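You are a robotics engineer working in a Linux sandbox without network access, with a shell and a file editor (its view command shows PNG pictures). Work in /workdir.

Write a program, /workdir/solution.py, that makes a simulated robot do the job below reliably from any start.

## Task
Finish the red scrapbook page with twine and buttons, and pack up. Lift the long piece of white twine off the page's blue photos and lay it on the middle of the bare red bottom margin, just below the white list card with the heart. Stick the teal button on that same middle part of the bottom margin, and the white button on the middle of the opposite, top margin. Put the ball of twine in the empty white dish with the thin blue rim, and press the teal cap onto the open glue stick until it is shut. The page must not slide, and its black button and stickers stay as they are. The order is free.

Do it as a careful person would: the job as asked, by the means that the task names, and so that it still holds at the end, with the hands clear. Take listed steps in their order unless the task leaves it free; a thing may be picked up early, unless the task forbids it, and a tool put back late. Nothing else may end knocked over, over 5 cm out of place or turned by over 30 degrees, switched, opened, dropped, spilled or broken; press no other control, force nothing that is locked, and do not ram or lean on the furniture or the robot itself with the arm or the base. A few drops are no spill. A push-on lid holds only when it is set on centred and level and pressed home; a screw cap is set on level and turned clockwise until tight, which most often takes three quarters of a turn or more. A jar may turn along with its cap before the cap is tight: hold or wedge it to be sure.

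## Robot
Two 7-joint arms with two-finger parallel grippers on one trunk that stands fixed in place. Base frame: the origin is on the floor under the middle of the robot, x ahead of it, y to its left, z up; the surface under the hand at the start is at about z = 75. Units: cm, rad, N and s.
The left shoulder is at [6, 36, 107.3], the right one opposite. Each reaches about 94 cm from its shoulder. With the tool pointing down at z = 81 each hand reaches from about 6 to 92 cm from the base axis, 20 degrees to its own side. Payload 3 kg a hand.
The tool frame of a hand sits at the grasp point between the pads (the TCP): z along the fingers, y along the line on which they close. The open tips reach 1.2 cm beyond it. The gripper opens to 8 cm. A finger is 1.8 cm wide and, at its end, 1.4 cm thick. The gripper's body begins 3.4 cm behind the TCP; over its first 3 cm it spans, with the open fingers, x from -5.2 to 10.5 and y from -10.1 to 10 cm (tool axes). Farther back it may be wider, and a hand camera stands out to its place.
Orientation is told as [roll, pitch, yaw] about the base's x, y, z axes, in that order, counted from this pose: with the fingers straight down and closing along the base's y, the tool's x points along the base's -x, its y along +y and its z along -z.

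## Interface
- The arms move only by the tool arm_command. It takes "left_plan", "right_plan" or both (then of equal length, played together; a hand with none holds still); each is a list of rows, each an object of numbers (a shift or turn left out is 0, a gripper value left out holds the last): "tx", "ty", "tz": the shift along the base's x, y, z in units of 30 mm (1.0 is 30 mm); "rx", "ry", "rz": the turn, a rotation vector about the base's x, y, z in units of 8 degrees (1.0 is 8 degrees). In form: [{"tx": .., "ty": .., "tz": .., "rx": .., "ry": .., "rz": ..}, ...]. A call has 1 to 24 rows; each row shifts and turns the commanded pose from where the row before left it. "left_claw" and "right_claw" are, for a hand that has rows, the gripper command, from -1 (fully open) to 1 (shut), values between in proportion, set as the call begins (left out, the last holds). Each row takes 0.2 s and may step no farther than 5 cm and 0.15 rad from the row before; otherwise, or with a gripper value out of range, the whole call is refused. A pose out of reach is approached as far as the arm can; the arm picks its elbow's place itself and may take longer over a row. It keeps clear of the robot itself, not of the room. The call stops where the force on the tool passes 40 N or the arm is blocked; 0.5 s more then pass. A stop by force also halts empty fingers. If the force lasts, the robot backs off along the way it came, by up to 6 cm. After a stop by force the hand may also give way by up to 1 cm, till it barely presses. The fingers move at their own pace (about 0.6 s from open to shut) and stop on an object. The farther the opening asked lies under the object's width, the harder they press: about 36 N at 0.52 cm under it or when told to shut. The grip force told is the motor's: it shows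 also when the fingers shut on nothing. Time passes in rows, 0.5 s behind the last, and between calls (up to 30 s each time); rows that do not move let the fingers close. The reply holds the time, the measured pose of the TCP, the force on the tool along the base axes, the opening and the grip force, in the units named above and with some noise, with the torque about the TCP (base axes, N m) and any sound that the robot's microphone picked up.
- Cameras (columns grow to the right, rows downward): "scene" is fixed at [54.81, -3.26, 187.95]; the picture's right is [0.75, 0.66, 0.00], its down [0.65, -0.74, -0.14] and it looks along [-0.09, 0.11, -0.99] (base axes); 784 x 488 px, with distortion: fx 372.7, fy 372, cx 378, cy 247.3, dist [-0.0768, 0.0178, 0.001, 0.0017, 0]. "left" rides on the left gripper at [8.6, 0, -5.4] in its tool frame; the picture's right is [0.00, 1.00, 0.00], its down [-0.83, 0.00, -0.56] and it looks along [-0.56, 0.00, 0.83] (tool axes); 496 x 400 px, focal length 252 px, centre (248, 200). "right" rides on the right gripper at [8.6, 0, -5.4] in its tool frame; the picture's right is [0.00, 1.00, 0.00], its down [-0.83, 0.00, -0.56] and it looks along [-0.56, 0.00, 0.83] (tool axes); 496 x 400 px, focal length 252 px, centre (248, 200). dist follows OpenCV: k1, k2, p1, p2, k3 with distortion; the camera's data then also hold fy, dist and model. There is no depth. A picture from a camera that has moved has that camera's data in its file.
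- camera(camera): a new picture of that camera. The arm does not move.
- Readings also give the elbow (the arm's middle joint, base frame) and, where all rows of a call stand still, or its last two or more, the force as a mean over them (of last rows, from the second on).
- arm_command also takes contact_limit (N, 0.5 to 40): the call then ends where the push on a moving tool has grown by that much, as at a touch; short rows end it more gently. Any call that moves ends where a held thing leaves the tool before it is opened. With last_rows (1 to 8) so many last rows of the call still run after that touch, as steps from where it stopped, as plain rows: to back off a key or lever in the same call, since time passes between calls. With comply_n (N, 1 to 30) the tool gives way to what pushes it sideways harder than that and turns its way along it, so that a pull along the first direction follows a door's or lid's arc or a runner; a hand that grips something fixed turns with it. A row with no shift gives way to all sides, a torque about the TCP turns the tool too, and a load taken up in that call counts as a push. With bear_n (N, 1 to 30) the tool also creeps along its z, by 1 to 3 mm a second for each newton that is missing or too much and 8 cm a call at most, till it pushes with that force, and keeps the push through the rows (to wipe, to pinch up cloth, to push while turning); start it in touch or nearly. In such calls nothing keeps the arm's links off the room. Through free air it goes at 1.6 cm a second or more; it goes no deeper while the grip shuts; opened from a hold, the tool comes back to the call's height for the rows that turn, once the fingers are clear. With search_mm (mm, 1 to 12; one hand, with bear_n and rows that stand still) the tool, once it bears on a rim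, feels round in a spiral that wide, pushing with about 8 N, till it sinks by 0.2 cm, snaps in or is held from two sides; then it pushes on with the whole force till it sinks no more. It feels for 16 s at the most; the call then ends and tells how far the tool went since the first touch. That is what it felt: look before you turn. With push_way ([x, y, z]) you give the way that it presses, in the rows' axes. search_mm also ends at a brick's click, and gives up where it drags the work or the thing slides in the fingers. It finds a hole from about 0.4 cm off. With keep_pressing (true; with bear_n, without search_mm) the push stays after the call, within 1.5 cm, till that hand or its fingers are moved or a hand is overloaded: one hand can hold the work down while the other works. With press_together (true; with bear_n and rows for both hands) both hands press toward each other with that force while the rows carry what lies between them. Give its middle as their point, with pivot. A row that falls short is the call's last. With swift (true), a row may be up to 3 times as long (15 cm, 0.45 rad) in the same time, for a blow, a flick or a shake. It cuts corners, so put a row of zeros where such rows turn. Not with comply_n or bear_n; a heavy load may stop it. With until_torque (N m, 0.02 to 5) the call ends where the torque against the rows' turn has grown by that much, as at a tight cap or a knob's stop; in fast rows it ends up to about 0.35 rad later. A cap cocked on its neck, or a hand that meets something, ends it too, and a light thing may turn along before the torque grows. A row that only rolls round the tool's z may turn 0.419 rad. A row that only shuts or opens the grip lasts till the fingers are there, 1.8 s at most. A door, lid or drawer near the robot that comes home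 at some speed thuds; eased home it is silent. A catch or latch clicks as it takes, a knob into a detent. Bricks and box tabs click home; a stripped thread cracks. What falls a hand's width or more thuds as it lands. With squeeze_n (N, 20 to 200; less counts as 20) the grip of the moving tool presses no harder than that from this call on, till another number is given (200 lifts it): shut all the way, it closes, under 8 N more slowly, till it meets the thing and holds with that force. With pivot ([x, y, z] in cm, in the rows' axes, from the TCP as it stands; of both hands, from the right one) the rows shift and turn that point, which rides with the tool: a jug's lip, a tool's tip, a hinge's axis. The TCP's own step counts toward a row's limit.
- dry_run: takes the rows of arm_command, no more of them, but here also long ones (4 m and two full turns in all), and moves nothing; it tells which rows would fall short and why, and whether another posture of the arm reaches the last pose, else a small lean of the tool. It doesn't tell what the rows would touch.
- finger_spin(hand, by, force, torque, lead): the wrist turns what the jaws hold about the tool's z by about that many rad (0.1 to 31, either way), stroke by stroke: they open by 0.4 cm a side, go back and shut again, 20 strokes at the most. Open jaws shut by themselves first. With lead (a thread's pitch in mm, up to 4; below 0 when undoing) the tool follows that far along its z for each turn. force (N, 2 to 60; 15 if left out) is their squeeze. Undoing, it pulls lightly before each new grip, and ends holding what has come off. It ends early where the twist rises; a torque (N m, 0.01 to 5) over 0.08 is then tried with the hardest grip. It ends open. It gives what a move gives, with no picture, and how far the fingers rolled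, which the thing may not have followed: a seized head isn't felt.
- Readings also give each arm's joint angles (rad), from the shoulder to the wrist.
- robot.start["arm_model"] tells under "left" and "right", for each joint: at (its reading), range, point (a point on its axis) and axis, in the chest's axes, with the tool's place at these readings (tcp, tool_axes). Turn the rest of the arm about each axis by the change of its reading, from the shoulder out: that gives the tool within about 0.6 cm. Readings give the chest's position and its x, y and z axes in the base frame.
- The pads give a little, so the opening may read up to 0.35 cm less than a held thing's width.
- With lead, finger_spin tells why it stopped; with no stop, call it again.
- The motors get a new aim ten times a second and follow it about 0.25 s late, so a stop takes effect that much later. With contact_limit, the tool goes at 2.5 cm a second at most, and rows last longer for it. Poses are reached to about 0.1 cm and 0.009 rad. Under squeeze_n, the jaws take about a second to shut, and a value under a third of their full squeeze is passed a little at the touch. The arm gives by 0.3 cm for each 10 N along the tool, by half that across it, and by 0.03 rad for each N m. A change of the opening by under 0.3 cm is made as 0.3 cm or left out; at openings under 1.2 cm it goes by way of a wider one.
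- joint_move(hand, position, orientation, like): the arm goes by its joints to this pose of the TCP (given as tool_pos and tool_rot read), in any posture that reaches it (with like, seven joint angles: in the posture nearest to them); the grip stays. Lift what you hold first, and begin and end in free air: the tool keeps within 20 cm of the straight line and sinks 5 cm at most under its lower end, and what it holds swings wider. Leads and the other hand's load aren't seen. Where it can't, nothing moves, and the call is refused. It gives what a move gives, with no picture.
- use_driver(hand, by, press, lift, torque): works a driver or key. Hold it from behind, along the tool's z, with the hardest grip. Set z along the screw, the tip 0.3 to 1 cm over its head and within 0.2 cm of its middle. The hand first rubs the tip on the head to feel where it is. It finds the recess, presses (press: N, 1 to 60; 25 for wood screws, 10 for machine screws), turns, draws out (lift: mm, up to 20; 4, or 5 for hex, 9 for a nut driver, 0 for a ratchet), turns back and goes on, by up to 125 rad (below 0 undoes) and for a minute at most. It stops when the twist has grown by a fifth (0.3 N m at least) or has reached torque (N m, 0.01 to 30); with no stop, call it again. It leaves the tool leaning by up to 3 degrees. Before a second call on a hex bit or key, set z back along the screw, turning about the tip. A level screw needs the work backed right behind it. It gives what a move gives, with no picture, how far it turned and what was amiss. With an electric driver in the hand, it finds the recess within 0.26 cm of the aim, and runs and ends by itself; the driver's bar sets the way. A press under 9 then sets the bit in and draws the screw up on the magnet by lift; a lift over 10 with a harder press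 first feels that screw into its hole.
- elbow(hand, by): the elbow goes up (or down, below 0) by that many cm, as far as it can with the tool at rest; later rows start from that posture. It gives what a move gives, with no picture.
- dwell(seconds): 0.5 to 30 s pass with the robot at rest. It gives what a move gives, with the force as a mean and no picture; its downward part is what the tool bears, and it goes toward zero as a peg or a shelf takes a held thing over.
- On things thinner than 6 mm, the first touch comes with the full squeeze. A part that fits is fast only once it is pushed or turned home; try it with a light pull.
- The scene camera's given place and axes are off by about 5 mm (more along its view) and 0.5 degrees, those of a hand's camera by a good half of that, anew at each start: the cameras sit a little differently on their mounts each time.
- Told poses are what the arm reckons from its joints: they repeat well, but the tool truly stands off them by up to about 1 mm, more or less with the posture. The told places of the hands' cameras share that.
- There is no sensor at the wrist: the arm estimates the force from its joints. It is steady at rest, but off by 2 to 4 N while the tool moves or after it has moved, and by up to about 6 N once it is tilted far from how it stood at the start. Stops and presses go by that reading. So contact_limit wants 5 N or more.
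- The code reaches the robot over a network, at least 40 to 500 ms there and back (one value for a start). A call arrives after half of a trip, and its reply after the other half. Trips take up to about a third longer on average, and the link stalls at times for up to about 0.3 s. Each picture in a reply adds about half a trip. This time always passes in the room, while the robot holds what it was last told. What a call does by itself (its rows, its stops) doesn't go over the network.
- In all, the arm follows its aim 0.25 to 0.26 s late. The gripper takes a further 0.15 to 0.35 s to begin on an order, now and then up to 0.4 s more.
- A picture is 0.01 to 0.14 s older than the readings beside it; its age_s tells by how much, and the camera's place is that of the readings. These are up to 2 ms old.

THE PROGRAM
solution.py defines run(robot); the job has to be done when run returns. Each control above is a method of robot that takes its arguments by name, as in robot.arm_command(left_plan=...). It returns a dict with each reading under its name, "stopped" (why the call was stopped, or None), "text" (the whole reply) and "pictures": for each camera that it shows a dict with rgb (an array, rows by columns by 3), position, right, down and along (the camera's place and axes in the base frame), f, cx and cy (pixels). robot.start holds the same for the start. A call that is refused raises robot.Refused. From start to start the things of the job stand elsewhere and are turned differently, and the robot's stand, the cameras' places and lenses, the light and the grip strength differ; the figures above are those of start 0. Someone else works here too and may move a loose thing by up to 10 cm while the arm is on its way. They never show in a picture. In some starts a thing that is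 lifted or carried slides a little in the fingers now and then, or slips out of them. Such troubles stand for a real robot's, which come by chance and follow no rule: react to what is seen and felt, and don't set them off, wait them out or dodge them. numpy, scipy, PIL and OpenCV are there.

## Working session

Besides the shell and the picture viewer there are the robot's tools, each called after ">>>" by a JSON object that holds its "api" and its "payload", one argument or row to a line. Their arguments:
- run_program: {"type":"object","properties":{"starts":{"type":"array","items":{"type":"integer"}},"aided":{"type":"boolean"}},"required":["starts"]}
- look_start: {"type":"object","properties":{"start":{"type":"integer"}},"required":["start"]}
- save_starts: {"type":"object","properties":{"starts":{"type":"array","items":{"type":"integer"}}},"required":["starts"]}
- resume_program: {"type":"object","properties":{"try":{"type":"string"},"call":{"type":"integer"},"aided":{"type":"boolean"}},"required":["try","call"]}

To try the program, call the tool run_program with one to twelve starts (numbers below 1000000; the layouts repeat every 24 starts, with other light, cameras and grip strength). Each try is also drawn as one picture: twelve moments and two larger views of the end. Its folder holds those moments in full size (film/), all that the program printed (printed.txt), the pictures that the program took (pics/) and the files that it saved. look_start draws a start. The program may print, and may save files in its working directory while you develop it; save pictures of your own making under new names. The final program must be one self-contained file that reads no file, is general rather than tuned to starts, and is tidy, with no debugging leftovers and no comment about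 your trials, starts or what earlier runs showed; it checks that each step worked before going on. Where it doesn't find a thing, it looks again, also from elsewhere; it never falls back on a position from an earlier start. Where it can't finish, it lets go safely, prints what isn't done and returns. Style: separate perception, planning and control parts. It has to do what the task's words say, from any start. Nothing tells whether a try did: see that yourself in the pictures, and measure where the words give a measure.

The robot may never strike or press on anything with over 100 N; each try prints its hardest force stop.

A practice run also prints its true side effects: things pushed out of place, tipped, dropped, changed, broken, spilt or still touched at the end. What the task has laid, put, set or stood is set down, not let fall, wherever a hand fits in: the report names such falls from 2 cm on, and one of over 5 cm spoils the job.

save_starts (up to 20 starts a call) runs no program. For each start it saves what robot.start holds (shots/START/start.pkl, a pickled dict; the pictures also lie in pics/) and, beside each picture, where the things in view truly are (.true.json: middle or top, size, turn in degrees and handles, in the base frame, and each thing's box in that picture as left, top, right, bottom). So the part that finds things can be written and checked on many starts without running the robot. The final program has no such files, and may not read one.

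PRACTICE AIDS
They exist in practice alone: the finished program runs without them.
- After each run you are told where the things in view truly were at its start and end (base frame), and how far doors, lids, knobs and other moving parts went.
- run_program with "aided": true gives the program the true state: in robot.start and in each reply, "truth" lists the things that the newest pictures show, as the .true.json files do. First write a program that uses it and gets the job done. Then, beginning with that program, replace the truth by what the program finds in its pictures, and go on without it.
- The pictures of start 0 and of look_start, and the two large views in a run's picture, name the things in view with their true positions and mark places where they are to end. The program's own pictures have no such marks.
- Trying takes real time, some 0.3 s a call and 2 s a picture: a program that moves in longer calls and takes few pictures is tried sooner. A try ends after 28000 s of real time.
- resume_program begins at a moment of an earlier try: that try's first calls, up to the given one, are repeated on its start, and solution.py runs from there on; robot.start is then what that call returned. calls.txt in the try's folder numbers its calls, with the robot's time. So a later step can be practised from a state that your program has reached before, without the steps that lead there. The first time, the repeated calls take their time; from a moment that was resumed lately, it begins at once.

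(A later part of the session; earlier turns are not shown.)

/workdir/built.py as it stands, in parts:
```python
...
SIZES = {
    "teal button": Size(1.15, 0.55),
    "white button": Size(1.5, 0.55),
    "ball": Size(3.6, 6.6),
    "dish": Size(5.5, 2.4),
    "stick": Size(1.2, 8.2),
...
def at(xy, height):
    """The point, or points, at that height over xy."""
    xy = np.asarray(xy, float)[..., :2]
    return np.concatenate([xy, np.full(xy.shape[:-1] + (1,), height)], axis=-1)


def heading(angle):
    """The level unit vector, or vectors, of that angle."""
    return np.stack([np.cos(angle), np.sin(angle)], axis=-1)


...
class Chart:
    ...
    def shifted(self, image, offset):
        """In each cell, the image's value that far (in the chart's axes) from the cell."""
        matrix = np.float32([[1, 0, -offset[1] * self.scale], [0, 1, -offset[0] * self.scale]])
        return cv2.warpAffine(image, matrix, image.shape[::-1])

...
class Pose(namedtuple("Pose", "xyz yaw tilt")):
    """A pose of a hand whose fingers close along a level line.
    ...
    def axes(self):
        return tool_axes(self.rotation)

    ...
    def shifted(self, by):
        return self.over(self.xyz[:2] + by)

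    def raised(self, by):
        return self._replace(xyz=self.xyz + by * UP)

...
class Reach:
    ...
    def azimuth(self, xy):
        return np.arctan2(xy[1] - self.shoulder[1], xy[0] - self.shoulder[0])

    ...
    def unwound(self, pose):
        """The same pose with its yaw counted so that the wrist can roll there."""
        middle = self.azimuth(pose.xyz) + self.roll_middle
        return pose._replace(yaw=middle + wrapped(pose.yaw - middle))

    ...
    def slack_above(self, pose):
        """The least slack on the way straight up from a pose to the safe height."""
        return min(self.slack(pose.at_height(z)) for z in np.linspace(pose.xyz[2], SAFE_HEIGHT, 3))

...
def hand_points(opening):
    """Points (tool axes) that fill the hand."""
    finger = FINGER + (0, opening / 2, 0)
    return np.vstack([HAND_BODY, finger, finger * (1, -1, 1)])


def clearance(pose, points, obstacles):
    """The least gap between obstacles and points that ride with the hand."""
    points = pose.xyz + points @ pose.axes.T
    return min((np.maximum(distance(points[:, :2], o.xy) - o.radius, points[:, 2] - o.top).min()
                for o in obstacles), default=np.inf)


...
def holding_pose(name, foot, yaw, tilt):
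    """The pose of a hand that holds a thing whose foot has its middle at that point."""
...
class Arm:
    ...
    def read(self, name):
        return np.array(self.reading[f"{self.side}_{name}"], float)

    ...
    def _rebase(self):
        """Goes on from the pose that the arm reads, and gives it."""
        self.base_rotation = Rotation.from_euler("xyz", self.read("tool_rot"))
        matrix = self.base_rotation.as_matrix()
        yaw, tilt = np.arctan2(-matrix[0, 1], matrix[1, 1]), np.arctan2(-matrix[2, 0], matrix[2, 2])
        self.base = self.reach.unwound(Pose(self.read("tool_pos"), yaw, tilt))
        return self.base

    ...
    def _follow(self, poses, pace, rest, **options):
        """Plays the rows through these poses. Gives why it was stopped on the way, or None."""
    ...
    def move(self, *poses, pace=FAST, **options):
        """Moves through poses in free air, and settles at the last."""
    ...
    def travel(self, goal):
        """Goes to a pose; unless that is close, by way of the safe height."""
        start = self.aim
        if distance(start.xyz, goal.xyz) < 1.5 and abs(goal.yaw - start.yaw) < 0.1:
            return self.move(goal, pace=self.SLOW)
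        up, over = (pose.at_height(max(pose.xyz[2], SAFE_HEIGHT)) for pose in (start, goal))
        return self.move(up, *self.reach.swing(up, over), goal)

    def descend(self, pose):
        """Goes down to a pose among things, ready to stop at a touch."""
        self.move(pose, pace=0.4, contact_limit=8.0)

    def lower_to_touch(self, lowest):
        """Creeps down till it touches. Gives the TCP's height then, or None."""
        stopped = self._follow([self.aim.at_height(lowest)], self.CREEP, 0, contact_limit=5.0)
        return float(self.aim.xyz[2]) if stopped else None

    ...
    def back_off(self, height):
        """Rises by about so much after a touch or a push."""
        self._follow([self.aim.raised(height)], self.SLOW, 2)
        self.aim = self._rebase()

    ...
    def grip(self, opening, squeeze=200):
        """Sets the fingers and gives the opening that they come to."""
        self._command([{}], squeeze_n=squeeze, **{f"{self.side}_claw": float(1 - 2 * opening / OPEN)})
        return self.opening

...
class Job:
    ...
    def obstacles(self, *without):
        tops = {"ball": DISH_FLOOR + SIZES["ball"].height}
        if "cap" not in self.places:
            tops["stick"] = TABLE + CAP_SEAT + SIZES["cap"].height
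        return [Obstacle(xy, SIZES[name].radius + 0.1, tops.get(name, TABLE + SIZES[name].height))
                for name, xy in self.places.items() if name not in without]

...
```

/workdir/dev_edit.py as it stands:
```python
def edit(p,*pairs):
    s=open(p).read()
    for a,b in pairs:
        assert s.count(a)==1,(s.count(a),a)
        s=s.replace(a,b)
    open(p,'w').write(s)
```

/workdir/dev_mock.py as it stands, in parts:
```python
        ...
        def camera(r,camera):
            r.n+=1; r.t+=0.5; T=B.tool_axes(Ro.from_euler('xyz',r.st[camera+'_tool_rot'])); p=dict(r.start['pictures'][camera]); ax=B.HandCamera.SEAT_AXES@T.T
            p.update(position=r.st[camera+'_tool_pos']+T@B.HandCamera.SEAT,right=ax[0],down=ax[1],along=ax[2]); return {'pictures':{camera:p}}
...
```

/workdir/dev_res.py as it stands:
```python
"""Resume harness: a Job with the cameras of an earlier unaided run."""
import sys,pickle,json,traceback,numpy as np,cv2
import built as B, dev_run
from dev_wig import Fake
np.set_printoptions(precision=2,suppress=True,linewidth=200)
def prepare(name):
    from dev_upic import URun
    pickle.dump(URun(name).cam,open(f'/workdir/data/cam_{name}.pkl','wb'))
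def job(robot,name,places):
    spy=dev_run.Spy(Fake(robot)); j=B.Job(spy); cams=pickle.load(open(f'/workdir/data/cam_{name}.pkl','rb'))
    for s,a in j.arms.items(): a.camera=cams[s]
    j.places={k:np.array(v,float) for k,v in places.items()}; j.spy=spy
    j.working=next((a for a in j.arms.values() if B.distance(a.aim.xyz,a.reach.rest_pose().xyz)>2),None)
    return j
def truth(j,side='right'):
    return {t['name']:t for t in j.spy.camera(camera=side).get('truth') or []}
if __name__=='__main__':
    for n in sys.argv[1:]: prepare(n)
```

View /workdir/view/a.png

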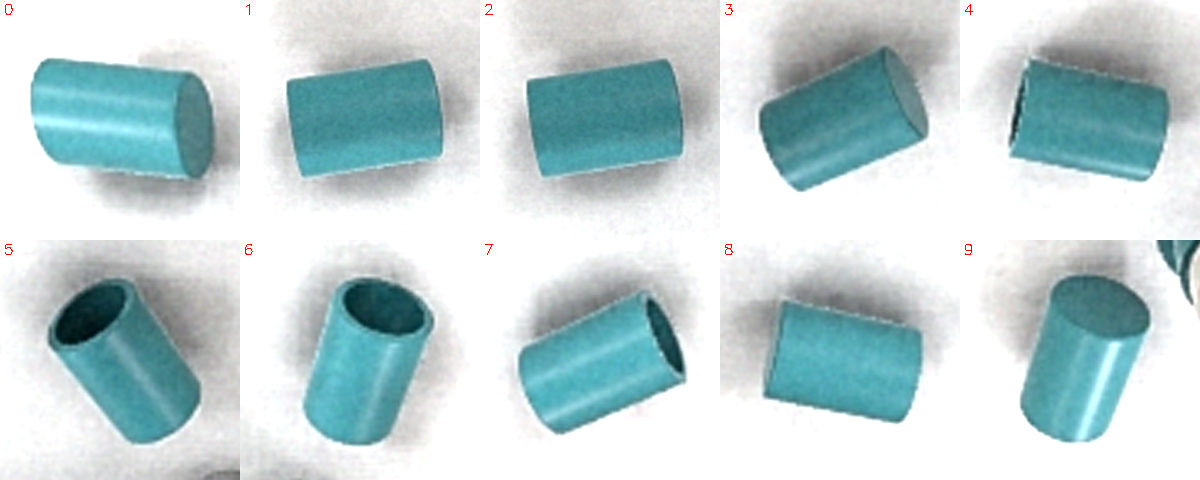

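```bash
cd /workdir && cat > dev_flip.py <<'E'
from dev_res import *
def held_pose(pick,middle,to,yaw,tilt):
    local=(middle-pick.xyz)@pick.axes; p=B.Pose(to,yaw,tilt); return p._replace(xyz=to-p.axes@local)
def low(p,w): return (p.xyz+B.hand_points(w)@p.axes.T)[:,2].min()-B.TABLE
def show(j,name,tag):
    a=j.working; t=j.spy.camera(camera=a.side)['truth']; r=B.SIZES[name].radius
    print(tag,a.read('tool_pos'),a.read('wrist_force'),a.opening,[(x['centre'],x.get('tilt')) for x in t if 'button' in x['name'] and abs(x['size'][0]-2*r)<0.05 and x['centre'][0]<55])
def flip(j,name,xy,t1=0.86,t2=-0.53):
    a=j.working; r,h=B.SIZES[name]; foot=B.at(xy,B.TABLE); best=None
    for turn in np.arange(24)*np.pi/12:
        yaw=a.reach.azimuth(xy)+turn; pick=a.reach.unwound(B.holding_pose(name,foot,yaw,t1)); mid=foot+h/2*B.UP
        place=held_pose(pick,mid,foot+(r+0.03)*B.UP,pick.yaw,t2)
        s=min(a.reach.slack_above(pick),a.reach.slack_above(place),*(B.clearance(p,B.hand_points(4),j.obstacles(name)) for p in (pick,place)))
        if best is None or s>best[0]: best=s,pick,place
    s,pick,place=best; print(s,pick,place,low(pick,4),low(place,4))
    a.travel(pick.raised(5)); a.grip(4.0); show(j,name,'hover')
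    a.descend(pick.raised(1.0)); print('touch',a.lower_to_touch(pick.xyz[2]-0.6),pick.xyz[2]); a.back_off(B.TIP_GAP); a.grip(0,25); show(j,name,'held')
    up=foot+(r+0.8)*B.UP
    a.move(pick.raised(1.0),*(held_pose(pick,mid,up,pick.yaw,t) for t in np.linspace(t1,t2,8)),pace=a.SLOW); show(j,name,'turned')
    print('touch',a.lower_to_touch(place.xyz[2]-0.5),place.xyz[2]); show(j,name,'down')
    a.grip(a.opening+0.8); show(j,name,'open'); a.back_off(4); show(j,name,'up')
E
cat > solution.py <<'E'
import sys; sys.path.insert(0,'/workdir')
from dev_flip import *
def run(robot):
    j=job(robot,'040_165',{'stick':(29.2,-24.9),'white button':(33.5,-14.8),'ball':(34.6,45.4)})
    flip(j,'teal button',(36.8,4.6))
E
```

```text
(no output)
```

>>> {"api": "resume_program", "payload": {
  "try": "040_start165",
  "call": 118,
  "aided": true
}}

```text
start 165: the program ran to its end; ended at 312 s after 17 calls; force stops 0; side effects: button teal tipped; picture: runs/042_start165/film.png
truly, at the start (base frame, cm): long piece of twine middle [67.8, -8.1, 75.5]; page bottom margin top [56.8, 0.4, 75.0], turned -95.0 degrees; self-adhesive button middle [33.5, -14.8, 75.3], turned 159.0 degrees; page top margin top [82.5, -5.4, 75.0], turned -95.0 degrees; self-adhesive button middle [28.5, 6.1, 75.3], turned -30.0 degrees; ball of twine middle [30.1, 29.4, 78.3], turned -130.0 degrees; bead dish middle [34.6, 45.5, 76.2], turned -32.0 degrees; glue stick middle [29.1, -24.9, 79.1], turned 170.0 degrees; film strip paper middle [59.3, 28.9, 75.0], its own corners [[56.6, 29.8, 75.0], [57.7, 26.6, 75.0], [62.0, 28.1, 75.0], [61.0, 31.3, 75.0]], 100% lying open; paper camera middle [59.3, 31.2, 75.2], its own corners [[57.5, 33.4, 75.2], [56.4, 30.8, 75.2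], [61.1, 28.9, 75.2], [62.2, 31.5, 75.3]], 100% lying open; paper clock face middle [59.5, 31.6, 75.1], its own corners [[58.1, 32.9, 75.1], [58.1, 30.1, 75.1], [61.0, 30.2, 75.2], [61.0, 33.1, 75.2]], 100% lying open; paper pennant middle [59.6, 31.7, 75.2], its own corners [[58.3, 31.7, 75.2], [58.3, 31.5, 75.2], [61.4, 30.5, 75.3], [60.4, 33.1, 75.2]], 100% lying open; black paper offcut middle [56.6, 33.6, 75.0], its own corners [[52.5, 34.2, 75.0], [55.8, 30.1, 75.0], [60.4, 32.5, 75.0], [57.6, 37.7, 75.0]], 100% lying open; small paper flag middle [57.4, 34.3, 75.2], its own corners [[57.0, 34.0, 75.2], [57.0, 33.9, 75.2], [57.8, 33.6, 75.2], [57.7, 35.7, 75.2]], 100% lying open; paper film frame middle [63.2, 30.6, 75.3], its own corners [[61.7, 31.1, 75.2], [62.1, 29.4, 75.2], [64.6, 30.1, 75.3], [64.2, 31.9, 75.3]], 100% lying open; paper label middle [56.9, 35.8, 75.2], its own corners [[56.9, 37.2, 75.2], [56.4, 34.5, 75.2], [56.9, 34.3, 75.2], [57.4, 37.1, 75.2]], 100% lying open
truly, at the end (base frame, cm): long piece of twine middle [56.4, 0.9, 75.1]; page bottom margin top [56.7, 0.4, 75.0], turned -95.0 degrees; self-adhesive button middle [33.5, -14.8, 75.3], turned 159.0 degrees; page top margin top [82.4, -5.4, 75.0], turned -95.0 degrees; self-adhesive button middle [37.9, 4.1, 75.3], turned -170.0 degrees; ball of twine middle [34.6, 45.4, 79.1], turned -96.0 degrees; bead dish middle [34.6, 45.5, 76.2], turned -32.0 degrees; glue stick middle [29.2, -24.9, 79.1], turned 170.0 degrees; self-adhesive button middle [62.0, 2.5, 75.4], turned -70.0 degrees; short piece of twine middle [64.1, 3.7, 75.3]; heart sticker middle [65.2, -0.1, 75.2], turned -90.0 degrees; glue stick cap middle [29.2, -24.9, 83.0], turned -76.0 degrees; film strip paper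 middle [59.3, 28.9, 75.0], its own corners [[56.6, 29.8, 75.0], [57.7, 26.6, 75.0], [62.0, 28.1, 75.0], [61.0, 31.3, 75.0]], 100% lying open; scrapbook page middle [69.6, -2.1, 75.2], turned -95.0 degrees; paper camera middle [59.3, 31.2, 75.2], its own corners [[57.5, 33.4, 75.2], [56.4, 30.8, 75.2], [61.1, 28.9, 75.2], [62.2, 31.5, 75.3]], 100% lying open; black paper offcut middle [56.6, 33.6, 75.0], its own corners [[52.5, 34.2, 75.0], [55.8, 30.1, 75.0], [60.4, 32.5, 75.0], [57.6, 37.7, 75.0]], 100% lying open
truly, parts that move: right wall lamp head turns from -35 (shut) to 35 (open) degrees: 0 at the start, 0 to 0 on the way, 0 at the end
3.307166770759704 Pose(xyz=array([37.13,  4.35, 76.54]), yaw=np.float64(-0.648720636763296), tilt=0.86) Pose(xyz=array([35.86,  5.31, 76.82]), yaw=np.float64(-0.648720636763296), tilt=-0.53) 0.0799999999999983 0.33124694554200573
hover [37.14  4.29 81.54] [-0.1  0.8  0.2] 4.0 [([36.8, 4.6, 75.3], 180)]
touch 76.48 76.5449832684026
held [37.13  4.29 76.57] [0.  0.  0.6] 2.16 [([36.8, 4.6, 75.3], 180)]
turned [35.8   5.29 77.56] [ 0.5  1.2 -0.6] 2.16 [([36.8, 4.6, 76.9], 101)]
touch 76.81 76.82159543724408
down [35.83  5.35 76.81] [-0.4  1.6  1.6] 2.16 [([36.8, 4.6, 76.1], 100)]
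open [35.83  5.36 76.81] [-0.4  1.4  0.2] 2.96 [([37.0, 4.9, 76.2], 103)]
up [35.84  5.3  80.79] [ 0.7  0.5 -0.6] 2.96 [([37.9, 4.1, 75.3], 180)]
```

```bash
cd /workdir && python - <<'E'
from dev_edit import edit
edit('dev_flip.py',("def flip(j,name,xy,t1=0.86,t2=-0.53):","def flip(j,name,xy,t1=0.86,t2=-0.53,sq=20,bear=8,drag=1.0,ask=0):"),("a.grip(0,25)","a.grip(ask,sq)"),
("    a.grip(a.opening+0.8)","""    for k in range(2):
        a._follow([a.aim.shifted(-drag/2*B.heading(a.aim.yaw))],0.1,1,bear_n=bear,push_way=[0,0,-1.0]); a.aim=a._rebase(); show(j,name,'drag')
    a.grip(a.opening+0.8)"""))
E
```

```text
(no output)
```

>>> {"api": "resume_program", "payload": {
  "try": "040_start165",
  "call": 118,
  "aided": true
}}

```text
start 165: the program ran to its end; ended at 318 s after 21 calls; force stops 0; side effects: none; picture: runs/043_start165/film.png
truly, at the start (base frame, cm): long piece of twine middle [67.8, -8.1, 75.5]; page bottom margin top [56.8, 0.4, 75.0], turned -95.0 degrees; self-adhesive button middle [33.5, -14.8, 75.3], turned 159.0 degrees; page top margin top [82.5, -5.4, 75.0], turned -95.0 degrees; self-adhesive button middle [28.5, 6.1, 75.3], turned -30.0 degrees; ball of twine middle [30.1, 29.4, 78.3], turned -130.0 degrees; bead dish middle [34.6, 45.5, 76.2], turned -32.0 degrees; glue stick middle [29.1, -24.9, 79.1], turned 170.0 degrees; film strip paper middle [59.3, 28.9, 75.0], its own corners [[56.6, 29.8, 75.0], [57.7, 26.6, 75.0], [62.0, 28.1, 75.0], [61.0, 31.3, 75.0]], 100% lying open; paper camera middle [59.3, 31.2, 75.2], its own corners [[57.5, 33.4, 75.2], [56.4, 30.8, 75.2], [61.1, 28.9, 75.2], [62.2, 31.5, 75.3]], 100% lying open; paper clock face middle [59.5, 31.6, 75.1], its own corners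 [[58.1, 32.9, 75.1], [58.1, 30.1, 75.1], [61.0, 30.2, 75.2], [61.0, 33.1, 75.2]], 100% lying open; paper pennant middle [59.6, 31.7, 75.2], its own corners [[58.3, 31.7, 75.2], [58.3, 31.5, 75.2], [61.4, 30.5, 75.3], [60.4, 33.1, 75.2]], 100% lying open; black paper offcut middle [56.6, 33.6, 75.0], its own corners [[52.5, 34.2, 75.0], [55.8, 30.1, 75.0], [60.4, 32.5, 75.0], [57.6, 37.7, 75.0]], 100% lying open; small paper flag middle [57.4, 34.3, 75.2], its own corners [[57.0, 34.0, 75.2], [57.0, 33.9, 75.2], [57.8, 33.6, 75.2], [57.7, 35.7, 75.2]], 100% lying open; paper film frame middle [63.2, 30.6, 75.3], its own corners [[61.7, 31.1, 75.2], [62.1, 29.4, 75.2], [64.6, 30.1, 75.3], [64.2, 31.9, 75.3]], 100% lying open; paper label middle [56.9, 35.8, 75.2], its own corners [[56.9, 37.2, 75.2], [56.4, 34.5, 75.2], [56.9, 34.3, 75.2], [57.4, 37.1, 75.2]], 100% lying open
truly, at the end (base frame, cm): long piece of twine middle [56.4, 0.9, 75.1]; page bottom margin top [56.7, 0.4, 75.0], turned -95.0 degrees; self-adhesive button middle [33.5, -14.8, 75.3], turned 159.0 degrees; page top margin top [82.4, -5.4, 75.0], turned -95.0 degrees; self-adhesive button middle [34.9, 5.9, 75.3], turned -90.0 degrees; ball of twine middle [34.6, 45.4, 79.1], turned -96.0 degrees; bead dish middle [34.6, 45.5, 76.2], turned -32.0 degrees; glue stick middle [29.2, -24.9, 79.1], turned 170.0 degrees; self-adhesive button middle [62.0, 2.5, 75.4], turned -70.0 degrees; short piece of twine middle [64.1, 3.7, 75.3]; heart sticker middle [65.2, -0.1, 75.2], turned -90.0 degrees; glue stick cap middle [29.2, -24.9, 83.0], turned -76.0 degrees; film strip paper middle [59.3, 28.9, 75.0], its own corners [[56.6, 29.8, 75.0], [57.7, 26.6, 75.0], [62.0, 28.1, 75.0], [61.0, 31.3, 75.0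]], 100% lying open; paper camera middle [59.3, 31.2, 75.2], its own corners [[57.5, 33.4, 75.2], [56.4, 30.8, 75.2], [61.1, 28.9, 75.2], [62.2, 31.5, 75.3]], 100% lying open; black paper offcut middle [56.6, 33.6, 75.0], its own corners [[52.5, 34.2, 75.0], [55.8, 30.1, 75.0], [60.4, 32.5, 75.0], [57.6, 37.7, 75.0]], 100% lying open; paper clock face middle [59.5, 31.6, 75.1], its own corners [[58.1, 32.9, 75.1], [58.1, 30.1, 75.1], [61.0, 30.2, 75.2], [61.0, 33.1, 75.2]], 100% lying open
3.307166770759704 Pose(xyz=array([37.13,  4.35, 76.54]), yaw=np.float64(-0.648720636763296), tilt=0.86) Pose(xyz=array([35.86,  5.31, 76.82]), yaw=np.float64(-0.648720636763296), tilt=-0.53) 0.0799999999999983 0.33124694554200573
hover [37.1   4.33 81.51] [0.7 0.9 0.2] 4.0 [([36.8, 4.6, 75.3], 180)]
touch 76.49 76.5449832684026
held [37.16  4.34 76.58] [ 0.2  0.5 -0.4] 2.21 [([36.8, 4.6, 75.3], 180)]
turned [35.79  5.28 77.54] [ 0.2  0.4 -1.2] 2.21 [([36.7, 4.6, 76.9], 100)]
touch 76.82 76.82159543724408
down [35.81  5.32 76.82] [-0.5  0.9  1.3] 2.21 [([36.7, 4.6, 76.1], 100)]
drag [35.46  5.65 76.73] [ 0.9 -1.   8.8] 2.21 [([36.4, 4.9, 76.1], 89)]
drag [35.03  5.88 76.68] [ 1.2 -0.9  7. ] 2.21 [([36.0, 5.2, 76.1], 76)]
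open [34.99  5.87 76.7 ] [ 0.6 -0.4  0.8] 3.02 [([34.9, 5.9, 75.3], 0)]
up [34.99  5.86 80.49] [-0.9 -0.1 -1.8] 3.02 [([34.9, 5.9, 75.3], 0)]
```

```bash
cd /workdir && cp ckpt_040.py solution_safe.py && wc -l src/*.py && cat src/0_head.py src/1_see.py
```

```text
   91 src/0_head.py
  412 src/1_see.py
  178 src/2_page.py
  397 src/3_plan.py
  148 src/4_control.py
  530 src/5_job.py
 1756 total
"""Finish the scrapbook page with twine and buttons, and pack up.

The file has four parts: perception (pictures to places), planning (places to hand poses),
control (poses to arm commands) and the job, which uses the three step by step.
Lengths are in cm, angles in rad, and all places are in the robot's base frame.
"""
import itertools
from collections import namedtuple
from functools import partial

import cv2
import numpy as np
from scipy.optimize import least_squares
from scipy.spatial.transform import Rotation

TABLE = 75.0            # height of the table top
TIP = 1.2               # the fingertips reach this far beyond the TCP
OPEN = 8.0              # widest opening of a gripper
UP = np.array([0.0, 0.0, 1.0])

Size = namedtuple("Size", "radius height")
SIZES = {
    "teal button": Size(1.15, 0.55),
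    "white button": Size(1.5, 0.55),
    "ball": Size(3.6, 6.6),
    "dish": Size(5.5, 2.4),
    "stick": Size(1.2, 8.2),
    "cap": Size(1.22, 3.5),
}
CAP_SEAT = 6.2          # height of the stick's collar, on which the shut cap sits
CAP_BEVEL = 0.06        # the rounded edge of the cap's top
DISH_FLOOR = TABLE + 0.8
PAGE_TOP = TABLE + 0.05
TWINE_LENGTH = 22.0
TRACE_STEP = 0.2        # between the points of the twine's line

# Parts of the page, in its own axes (toward its top, toward its left) from its middle.
Patch = namedtuple("Patch", "middle half")
PAGE_HALF = 15.25
LIST_CARD = Patch(np.array([-4.8, 2.0]), np.array([5.1, 3.7]))
PHOTOS = Patch(np.array([-0.5, -7.5]), np.array([9.5, 3.5]))
PHOTO_MAT = Patch(np.array([-0.9, -8.8]), np.array([10.3, 6.45]))
BOTTOM_MARGIN = Patch(np.array([-12.95, 1.3]), np.array([2.2, 5.5]))
TOP_MARGIN = Patch(np.array([13.15, -2.25]), np.array([1.6, 6.0]))
LAYERS = [(Patch(np.zeros(2), np.full(2, PAGE_HALF)), PAGE_TOP), (LIST_CARD, TABLE + 0.2),
          (PHOTO_MAT, TABLE + 0.4)]
KEEP_OFF = [Patch(np.array([-0.05, -11.2]), np.array([2.1, 2.7])),      # the ticket sticker
            Patch(np.array([-7.8, 4.0]), np.array([1.6, 1.6])),         # the black button
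            Patch(np.array([-5.4, 5.6]), np.array([2.3, 4.9]))]         # the short piece of twine


def at(xy, height):
    """The point, or points, at that height over xy."""
    xy = np.asarray(xy, float)[..., :2]
    return np.concatenate([xy, np.full(xy.shape[:-1] + (1,), height)], axis=-1)


def heading(angle):
    """The level unit vector, or vectors, of that angle."""
    return np.stack([np.cos(angle), np.sin(angle)], axis=-1)


def distance(a, b):
    return np.linalg.norm(np.asarray(a, float) - np.asarray(b, float), axis=-1)


def wrapped(angle):
    return (angle + np.pi) % (2 * np.pi) - np.pi


def compass(count):
    """So many level unit vectors, evenly spread."""
    return heading(np.arange(count) * 2 * np.pi / count)


def square_grid(middle, half, step):
    """Places a step apart, up to `half` from the middle along x and y."""
    count = round(half / step)
    return np.asarray(middle) + step * np.mgrid[-count:count + 1, -count:count + 1].reshape(2, -1).T


def cylinder(foot, radius, low, high):
    """Points on the two rims of an upright cylinder, at those heights over its foot."""
    return foot + np.vstack([at(radius * compass(32), height) for height in (low, high)])


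def tool_axes(rotation):
    """The tool's x, y and z (columns) for an orientation as the robot counts it."""
    return rotation.as_matrix() @ np.diag([-1.0, 1.0, -1.0])


# ======================================================================================
# Perception: cameras
# ======================================================================================

class HandCamera:
    """What is known of a hand's camera: its seat on the hand and its colour cast."""

    SEAT = np.array([8.6, 0.0, -5.36])
    SEAT_AXES = np.array([[0.0, 1.0, 0.0], [-0.8268, 0.0, -0.5625], [-0.5625, 0.0, 0.8268]])
    # Points of a pad (tool axes, y from its inner face) that make its outline in a picture.
    PAD_INSIDE, PAD_TIP, PAD_HEEL = (-0.17, -0.14, 1.03), (0.6, 0.6, 1.21), (-0.96, 0.6, -0.45)

    def __init__(self, offset):
        self.offset = offset        # of the told place from where the arm's readings put it
        self.slip = np.zeros(3)     # true seat less told seat, in the camera's axes
        self.white = np.full(3, 160.0, np.float32)

    def calibrate(self, pictures):
        """Takes white from the table and the true seat from where the open pads show."""
        stack = np.array([p["rgb"] for p in pictures], np.float32)
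        pixels = stack[:, :240:3, ::3].reshape(-1, 3)
        brightest = pixels.max(axis=1)
        table = (np.ptp(pixels, axis=1) < 0.3 * brightest) & (brightest > 50) & (brightest < 245)
        if table.any():
            self.white = np.median(pixels[table], axis=0)
        backlit = stack.mean(axis=-1).max(axis=0)

        def outline(slip):
            self.slip = slip
            view = View(pictures[0], self, OPEN)
            marks = []
            for sign in (-1, 1):
                local = [(x, sign * (y + OPEN / 2), z)
                         for x, y, z in (self.PAD_INSIDE, self.PAD_TIP, self.PAD_HEEL)]
                inside, tip, heel = view.project(view.from_tool(local))
                marks += [inside[0], tip[1], heel[1]]
            return np.array(marks)

        told = outline(np.zeros(3))
        seen = np.r_[self._pad_edges(backlit, *told[:3], 1), self._pad_edges(backlit, *told[3:], -1)]
        fit = least_squares(lambda slip: np.r_[(outline(slip) - seen) / 0.5, slip / 0.3],
                            np.zeros(3), loss="soft_l1")
        trusted = np.abs(fit.fun[:6]).max() < 6
        self.slip = fit.x if trusted else np.zeros(3)
        return trusted

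    @staticmethod
    def _pad_edges(grey, inside, tip, heel, inward):
        """The innermost column and the first and last row of a dark pad near those given."""
        zoom = 4
        left, top = int(inside - 20 * inward) - 45, int(tip) - 28
        window = cv2.resize(grey[top:int(heel) + 28, left:left + 90], None, fx=zoom, fy=zoom,
                            interpolation=cv2.INTER_CUBIC)
        dark = (window < np.percentile(window, (10, 75)).mean()).astype(np.uint8)
        _, labels, stats, _ = cv2.connectedComponentsWithStats(
            cv2.morphologyEx(dark, cv2.MORPH_OPEN, np.ones((9, 9))))
        if len(stats) < 2:
            return np.zeros(3)
        pad = labels == 1 + stats[1:, cv2.CC_STAT_AREA].argmax()
        columns = np.flatnonzero(pad.any(axis=0))
        edge = columns[-1] if inward > 0 else columns[0]
        strip = np.take(pad, edge - inward * np.arange(14 * zoom, 19 * zoom), axis=1, mode="clip")
        first = np.median(strip.argmax(axis=0))
        last = len(pad) - np.median(strip[::-1].argmax(axis=0))
        return np.array([edge + (inward > 0), first, last]) / zoom + (left, top, top) - 0.5


class View:
    """A picture of a hand's camera, with the geometry to measure in it."""

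    def __init__(self, picture, camera, opening):
        told = np.array(picture["position"], float) - camera.offset
        self.axes = np.array([picture[name] for name in ("right", "down", "along")], float)
        self.origin = told + camera.slip @ self.axes
        self.focal = picture["f"]
        self.centre = np.array([picture["cx"], picture["cy"]]) - 0.5
        self.tool = self.axes.T @ camera.SEAT_AXES
        self.tcp = told - self.tool @ camera.SEAT
        self.colour = np.asarray(picture["rgb"], np.float32) / camera.white
        self.clear = np.ones(self.colour.shape[:2], np.uint8)      # 0 where fingers hide the room
        for sign in (-1, 1):
            pad = list(itertools.product((-1.0, 1.0), (-0.05, 1.55), (-0.6, 1.3)))
            root = list(itertools.product((-1.3, 1.3), (0.0, 3.0), (-3.4,)))
            self.hide(self.from_tool((np.array(pad + root) + (0, opening / 2, 0)) * (1, sign, 1)))

    def from_tool(self, points):
        return self.tcp + np.asarray(points, float) @ self.tool.T

    def project(self, points):
        local = (np.asarray(points, float) - self.origin) @ self.axes.T
        return self.focal * local[..., :2] / np.maximum(local[..., 2:], 0.5) + self.centre

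    def on_plane(self, pixel, height):
        """Where the ray through a pixel meets the level plane at that height."""
        ray = np.append((np.asarray(pixel) - self.centre) / self.focal, 1.0) @ self.axes
        return (self.origin + ray * (height - self.origin[2]) / min(ray[2], -0.05))[:2]

    def scale_at(self, point):
        """Pixels to the cm at a point."""
        return self.focal / max((point - self.origin) @ self.axes[2], 0.5)

    def frames(self, points):
        """Whether all these points lie within the picture."""
        pixels = self.project(points)
        return bool(((pixels > 3) & (pixels < np.array(self.clear.shape[::-1]) - 4)).all())

    def hide(self, points):
        """Marks what lies behind the convex body with these corners as unseen."""
        hull = cv2.convexHull(np.round(self.project(points)).astype(np.int32))
        cv2.fillConvexPoly(self.clear, hull, 0)
        cv2.polylines(self.clear, [hull], True, 0, 3)


class Chart:
    """What a view shows of a level plane, redrawn to scale from straight above."""

    def __init__(self, view, middle, half, height, scale, axes=np.eye(2)):
        self.middle, self.scale, self.axes = np.asarray(middle, float), scale, axes
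        self.mid_cell = np.round(np.broadcast_to(half, 2) * scale).astype(int)
        cells = np.moveaxis(np.indices(2 * self.mid_cell + 1), 0, -1)
        self.places = self.place(cells)
        pixels = np.clip(view.project(at(self.places, height)), -9, 9999).astype(np.float32)
        self.colour = cv2.remap(view.colour, pixels, None, cv2.INTER_LINEAR,
                                borderMode=cv2.BORDER_REPLICATE)
        self.seen = cv2.remap(view.clear, pixels, None, cv2.INTER_NEAREST).astype(np.float32)
        self.light = np.log(np.maximum(self.colour.mean(axis=-1), 0) + 0.03)

    def place(self, cell):
        return self.middle + (np.asarray(cell) - self.mid_cell) / self.scale @ self.axes

    def cell(self, xy):
        return (np.asarray(xy) - self.middle) @ self.axes.T * self.scale + self.mid_cell

    def blur(self, image, sigma):
        return soften(image, sigma * self.scale)

    def shifted(self, image, offset):
        """In each cell, the image's value that far (in the chart's axes) from the cell."""
        matrix = np.float32([[1, 0, -offset[1] * self.scale], [0, 1, -offset[0] * self.scale]])
        return cv2.warpAffine(image, matrix, image.shape[::-1])

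    def ring_mean(self, image, inner, outer):
        """In each cell, the mean over what is seen of the ring round it."""
        reach = int(np.ceil(outer * self.scale))
        radius = np.hypot(*np.ogrid[-reach:reach + 1, -reach:reach + 1]) / self.scale
        ring = ((radius >= inner) & (radius <= outer)).astype(np.float32)
        total, count = (cv2.filter2D(part, -1, ring / ring.sum(), borderType=cv2.BORDER_CONSTANT)
                        for part in (image.astype(np.float32) * self.seen, self.seen))
        return total / np.maximum(count, 0.05)

    def rim(self, image, bright, dark, step, least_seen, worst=-1):
        """In each cell, how much of the way round it the image falls by `step` between two radii."""
        image = self.blur(image, 0.05)
        votes = count = 0
        for way in compass(32):
            seen = self.shifted(self.seen, way * bright) * self.shifted(self.seen, way * dark)
            fall = self.shifted(image, way * bright) - self.shifted(image, way * dark)
            votes, count = votes + seen * np.clip(fall / step, worst, 1), count + seen
        return votes / np.maximum(count, 32 * least_seen)

    def centre_of(self, image, cell, reach):
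        """The middle, finer than a cell, of the image's peak within reach of a cell."""
        near = distance(self.places, self.place(cell)) <= reach
        weight = np.maximum(image[near] - 0.5 * (image[near].max() + np.median(image[near])), 1e-9)
        return weight @ self.places[near] / weight.sum()

    def peaks(self, score, least, apart=2.0, most=4):
        """The cells of the highest separate peaks, with their scores."""
        score = score.copy()
        for _ in range(most):
            cell = np.unravel_index(score.argmax(), score.shape)
            if score[cell] < least:
                return
            yield cell, float(score[cell])
            score[distance(self.places, self.place(cell)) < apart] = 0


def sample(image, pixels):
    return cv2.remap(image, pixels.astype(np.float32), None, cv2.INTER_LINEAR)


def soften(image, sigma):
    return cv2.GaussianBlur(np.ascontiguousarray(image), (0, 0), sigma)


def ramp(value, none, full):
    """0 at `none`, 1 at `full` and beyond."""
    return np.clip((value - none) / (full - none), 0, 1)


def saturation(colour):
    return np.ptp(colour, axis=-1) / (colour.max(axis=-1) + 0.05)


def tealness(colour):
    """About 0 on grey and blue, 0.4 and more on teal, whatever the light."""
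    red, green, blue = np.moveaxis(colour, -1, 0)
    return (np.minimum(green, blue) - red - np.abs(green - blue)) / (green + 0.08)


def redness(colour):
    red, green, blue = np.moveaxis(colour, -1, 0)
    return (red - np.maximum(green, blue) - np.abs(green - blue)) / (red + 0.08)


# ======================================================================================
# Perception: the loose things
# ======================================================================================

Sighting = namedtuple("Sighting", "xy score")


def find_ball(view, near, reach, foot):
    """The ball is a round, pale patch of fine grain, whichever way up it lies."""
    radius, height = SIZES["ball"]
    light = np.log(view.colour.mean(axis=-1) + 0.03)
    grain = soften(np.abs(soften(light, 0.8) - soften(light, 1.8)), 1.0)
    grain = np.log(grain / np.median(grain) + 1) * view.clear
    tinted = ramp(saturation(soften(view.colour, 1.0)), 0.15, 0.25)

    def match(places):
        centres = at(places, foot + height / 2)
        sight = centres - view.origin
        right = np.cross(sight, view.axes[1])
        across = np.stack([right, np.cross(sight, right)], axis=1)
        across /= np.linalg.norm(across, axis=-1, keepdims=True)
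        swell = 1 / np.sqrt(1 - np.minimum(radius ** 2 / (sight ** 2).sum(axis=-1), 0.5))
        spokes = swell[:, None, None] * (compass(32) @ across)
        *body, inner, outer = (view.project(centres[:, None] + ring * spokes)
                               for ring in (0.4 * radius, 0.7 * radius, radius, radius + 0.5))
        seen = sample(view.clear, inner) * sample(view.clear, outer)
        outline = seen * np.tanh((sample(grain, inner) - sample(grain, outer)) / 0.5)
        body = np.hstack([*body, inner])
        return (outline.sum(axis=1) / np.maximum(seen.sum(axis=1), 24)
                * ramp(np.percentile(sample(grain, body), 40, axis=1), 1.0, 1.35)
                * ramp(sample(tinted, body).mean(axis=1), 0.25, 0.12))

    places = square_grid(near, reach + 0.5, 0.5)
    places = square_grid(places[match(places).argmax()], 0.6, 0.06)
    scores = match(places)
    weights = np.maximum(scores - 0.9 * scores.max(), 1e-9)
    return [Sighting(weights @ places / weights.sum(), scores.max())] if scores.max() > 0.7 else []


def find_dish(view, near, reach, least_seen=0.85, empty=True):
    """The dish shows a thin dark rim; while it is empty, round a plain white inside."""
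    radius, height = SIZES["dish"]
    chart = Chart(view, near, reach + radius + 0.5, TABLE + height, 8)
    inward = chart.rim(chart.light, radius - 0.4, radius - 0.08, 0.1, least_seen, worst=0)
    outward = chart.rim(chart.light, radius + 0.25, radius - 0.08, 0.1, least_seen, worst=0)
    if empty:
        grain = np.abs(chart.light - chart.blur(chart.light, 0.4))
        score = ((inward + 0.3 * outward)
                 * ramp(chart.ring_mean(saturation(chart.colour), 0.0, radius - 0.5), 0.25, 0.15)
                 * ramp(chart.ring_mean(grain, 0.0, radius - 0.8), 0.07, 0.04)
                 * ramp(chart.ring_mean(chart.light, 0.0, radius - 0.5), -1.2, -0.8))
    else:
        score = 0.8 * (inward + outward)
    return [Sighting(chart.centre_of(score, cell, 0.6), min(value, 1.0))
            for cell, value in chart.peaks(score, 0.65)]


def button_holes(chart):
    """In each cell, how well four dark holes in a plain face match, from 0 to 1."""
    reach = int(0.8 * chart.scale)
    places = np.moveaxis(np.mgrid[-reach:reach + 1, -reach:reach + 1], 0, -1) / chart.scale
    face = (np.linalg.norm(places, axis=-1) <= 0.8).astype(np.float32)
    light = chart.light - chart.blur(chart.light, 0.6)
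    mean = cv2.filter2D(light, -1, face / face.sum())
    spread = np.sqrt(np.maximum(cv2.filter2D(light ** 2, -1, face / face.sum()) - mean ** 2, 0))
    best = np.zeros_like(light)
    for turn in np.arange(6) * np.pi / 12:
        holes = 0.36 * heading(turn + np.arange(4) * np.pi / 2)
        model = -sum(np.exp(-0.5 * (distance(places, hole) / 0.13) ** 2) for hole in holes)
        model = (model - model[face > 0].mean()) * face
        model /= np.sqrt((model ** 2).sum() * face.sum())
        best = np.maximum(best, cv2.filter2D(light, -1, model.astype(np.float32)))
    return best / np.hypot(spread, 0.008) * cv2.erode(chart.seen, np.ones((reach, reach)))


def find_button(name, view, near, reach, foot=TABLE):
    """A button shows four holes in a round face of its colour."""
    radius, height = SIZES[name]
    chart = Chart(view, near, reach + 2.5, foot + height - 0.05, 12)
    holes = button_holes(chart)
    if name == "teal button":
        teal = tealness(chart.colour)
        face = (chart.rim(teal, radius - 0.35, radius + 0.45, 0.1, least_seen=0.5)
                * ramp(chart.ring_mean(teal, 0.0, radius - 0.2), 0.1, 0.25))
    else:
        face = (chart.rim(chart.light, radius - 0.45, radius + 0.15, 0.05, least_seen=0.5)
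                * ramp(chart.ring_mean(saturation(chart.colour), 0.0, radius - 0.3), 0.2, 0.12)
                * ramp(chart.ring_mean(np.abs(chart.light - chart.blur(chart.light, 0.15)), 0.75, 0.95),
                       0.06, 0.03))
    return [Sighting(chart.centre_of(holes, cell, 0.3), value)
            for cell, value in chart.peaks(ramp(holes, 0.2, 0.75) * face, 0.45)
            if view.frames(cylinder(at(chart.place(cell), foot), radius, 0.0, height))]


# Shapes are stacks of cylinders, the lowest first.
Part = namedtuple("Part", "radius low high teal")
CAP_SHAPE = [Part(SIZES["cap"].radius, 0.0, SIZES["cap"].height, True)]
STICK_SHAPE = [Part(1.17, 5.85, 6.1, True), Part(0.92, 6.1, 7.3, True),     # its collar and neck
               Part(0.82, 7.3, SIZES["stick"].height, False)]               # its glue
SHUT_STICK_SHAPE = [Part(SIZES["cap"].radius, CAP_SEAT - 0.3, CAP_SEAT + SIZES["cap"].height, True)]


def fit_teal(view, shape, xy):
    """Moves a shape over the table from a place till its teal parts match the picture's.

    The score is how well (0 to 1) the drawn and the seen teal then overlap.
    """
    zoom = 4
    corners = view.project(np.vstack([cylinder(at(xy, TABLE), *part[:3]) for part in shape]))
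    scale = view.scale_at(at(xy, TABLE + shape[0].high))
    limit = np.array(view.clear.shape[::-1])
    low = np.clip(corners.min(axis=0) - 1.5 * scale, 0, limit).astype(int)
    high = np.clip(corners.max(axis=0) + 1.5 * scale, 0, limit).astype(int)
    if (high - low).min() < 8:
        return Sighting(xy, 0.0)
    window = np.s_[low[1]:high[1], low[0]:high[0]]
    clear, teal = view.clear[window], ramp(tealness(view.colour[window]), 0.07, 0.27)

    def drawn(place):
        canvas = np.zeros((high - low)[::-1] * zoom, np.uint8)
        for part in shape:
            points = (view.project(cylinder(at(place, TABLE), *part[:3])) - low + 0.5) * zoom - 0.5
            hull = cv2.convexHull(np.round(np.clip(points, -9999, 9999) * 16).astype(np.int32))
            cv2.fillConvexPoly(canvas, hull, 255 * part.teal, shift=4)
        return cv2.resize(canvas, tuple(high - low), interpolation=cv2.INTER_AREA) / np.float32(255)

    for sigma in np.maximum(scale * np.repeat((0.4, 0.2, 0.1, 0.05), 2), 0.8):
        slopes = np.array([soften((drawn(xy + step) - drawn(xy - step)) * clear, sigma).ravel() / 0.1
                           for step in 0.05 * np.eye(2)])
        misfit = soften((teal - drawn(xy)) * clear, sigma).ravel()
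        xy = xy + np.clip(np.linalg.solve(slopes @ slopes.T + np.eye(2), slopes @ misfit), -0.5, 0.5)
    model = drawn(xy)
    around = clear * cv2.dilate(model, np.ones((2 * int(0.5 * scale) + 1,) * 2))
    union = max((np.maximum(model, teal) * around).sum(), 0.5 * model.sum(), 1.0)
    return Sighting(xy, float((np.minimum(model, teal) * clear).sum() / union))


def teal_blobs(view, height, near, reach):
    """The places, at that height, of the teal blobs that may be a cap or a collar."""
    teal = (soften(tealness(view.colour), 0.8) > 0.22).astype(np.uint8) * view.clear
    _, _, stats, middles = cv2.connectedComponentsWithStats(teal)
    for area, middle in zip(stats[1:, cv2.CC_STAT_AREA], middles[1:]):
        xy = view.on_plane(middle, height)
        if distance(xy, near) < reach + 1 and 0.4 < area / view.scale_at(at(xy, height)) ** 2 < 30:
            yield xy


def find_upright(shape, view, near, reach):
    """An upright thing on the table with teal parts of that shape."""
    height = TABLE + (shape[0].low + max(part.high for part in shape if part.teal)) / 2
    fits = [fit_teal(view, shape, xy) for xy in teal_blobs(view, height, near, reach)]
    return [fit for fit in fits
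            if fit.score > 0.55 and view.frames(cylinder(at(fit.xy, TABLE), *shape[0][:3]))]


def find_held_cap(view, foot):
    """The foot of the upright cap in the fingers, which is expected at that point, or None.

    The cap gleams, but it is always poor in red, so that colour rises across its outline.
    """
    radius, height = SIZES["cap"]
    red = soften(view.colour[..., 0], 0.7)
    rims = cylinder(foot, radius, 0.0, height - CAP_BEVEL)
    pixels = view.project(rims)
    loops = pixels.reshape(2, -1, 2)
    chords = (np.roll(loops, 1, axis=1) - np.roll(loops, -1, axis=1)).reshape(-1, 2)
    normals = chords[:, ::-1] * (1, -1) / np.linalg.norm(chords, axis=1, keepdims=True)
    normals *= np.sign((normals * (pixels - pixels.mean(axis=0))).sum(axis=1, keepdims=True))
    outline = cv2.convexHull(pixels.astype(np.float32), returnPoints=False).ravel()
    outline = outline[sample(view.clear, (pixels + 3 * normals)[None, outline])[0] > 0]
    shift = np.zeros(3)
    for step in (0.06, 0.015):
        shifts = shift + step * np.mgrid[-10:11, -10:11, -10:11].reshape(3, -1).T
        edges = view.project(rims[outline] + shifts[:, None])
        outside, inside = sample(red, edges + normals[outline]), sample(red, edges - normals[outline])
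        rises = np.maximum(outside - inside, 0)
        votes = rises / (rises + 0.15)
        best = (votes.mean(axis=1) - 0.1 * np.linalg.norm(shifts, axis=1)).argmax()
        shift = shifts[best]
    lower_rim = votes[best, outline < len(rims) // 2]
    return foot + shift if lower_rim.sum() > 4 else None


def find(name, view, near, reach, foot=TABLE):
    """All sightings of a loose thing within reach of a place, the best first."""
    if name == "ball":
        found = find_ball(view, near, reach, foot)
    elif name == "dish":
        found = find_dish(view, near, reach)
    elif name in ("cap", "stick"):
        found = find_upright(CAP_SHAPE if name == "cap" else STICK_SHAPE, view, near, reach)
    else:
        found = find_button(name, view, near, reach, foot)
    return sorted((s for s in found if distance(s.xy, near) <= reach), key=lambda s: -s.score)


def most_agreed(sightings):
    """The place that the sightings of several views support best, or None."""
    if not sightings:
        return None
    places = np.array([s.xy for s in sightings])
    weights = np.array([s.score for s in sightings]) ** 4
    support = (distance(places[:, None], places[None]) < 1.5) * weights
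    best = support[support.sum(axis=1).argmax()]
    return best @ places / best.sum()
```

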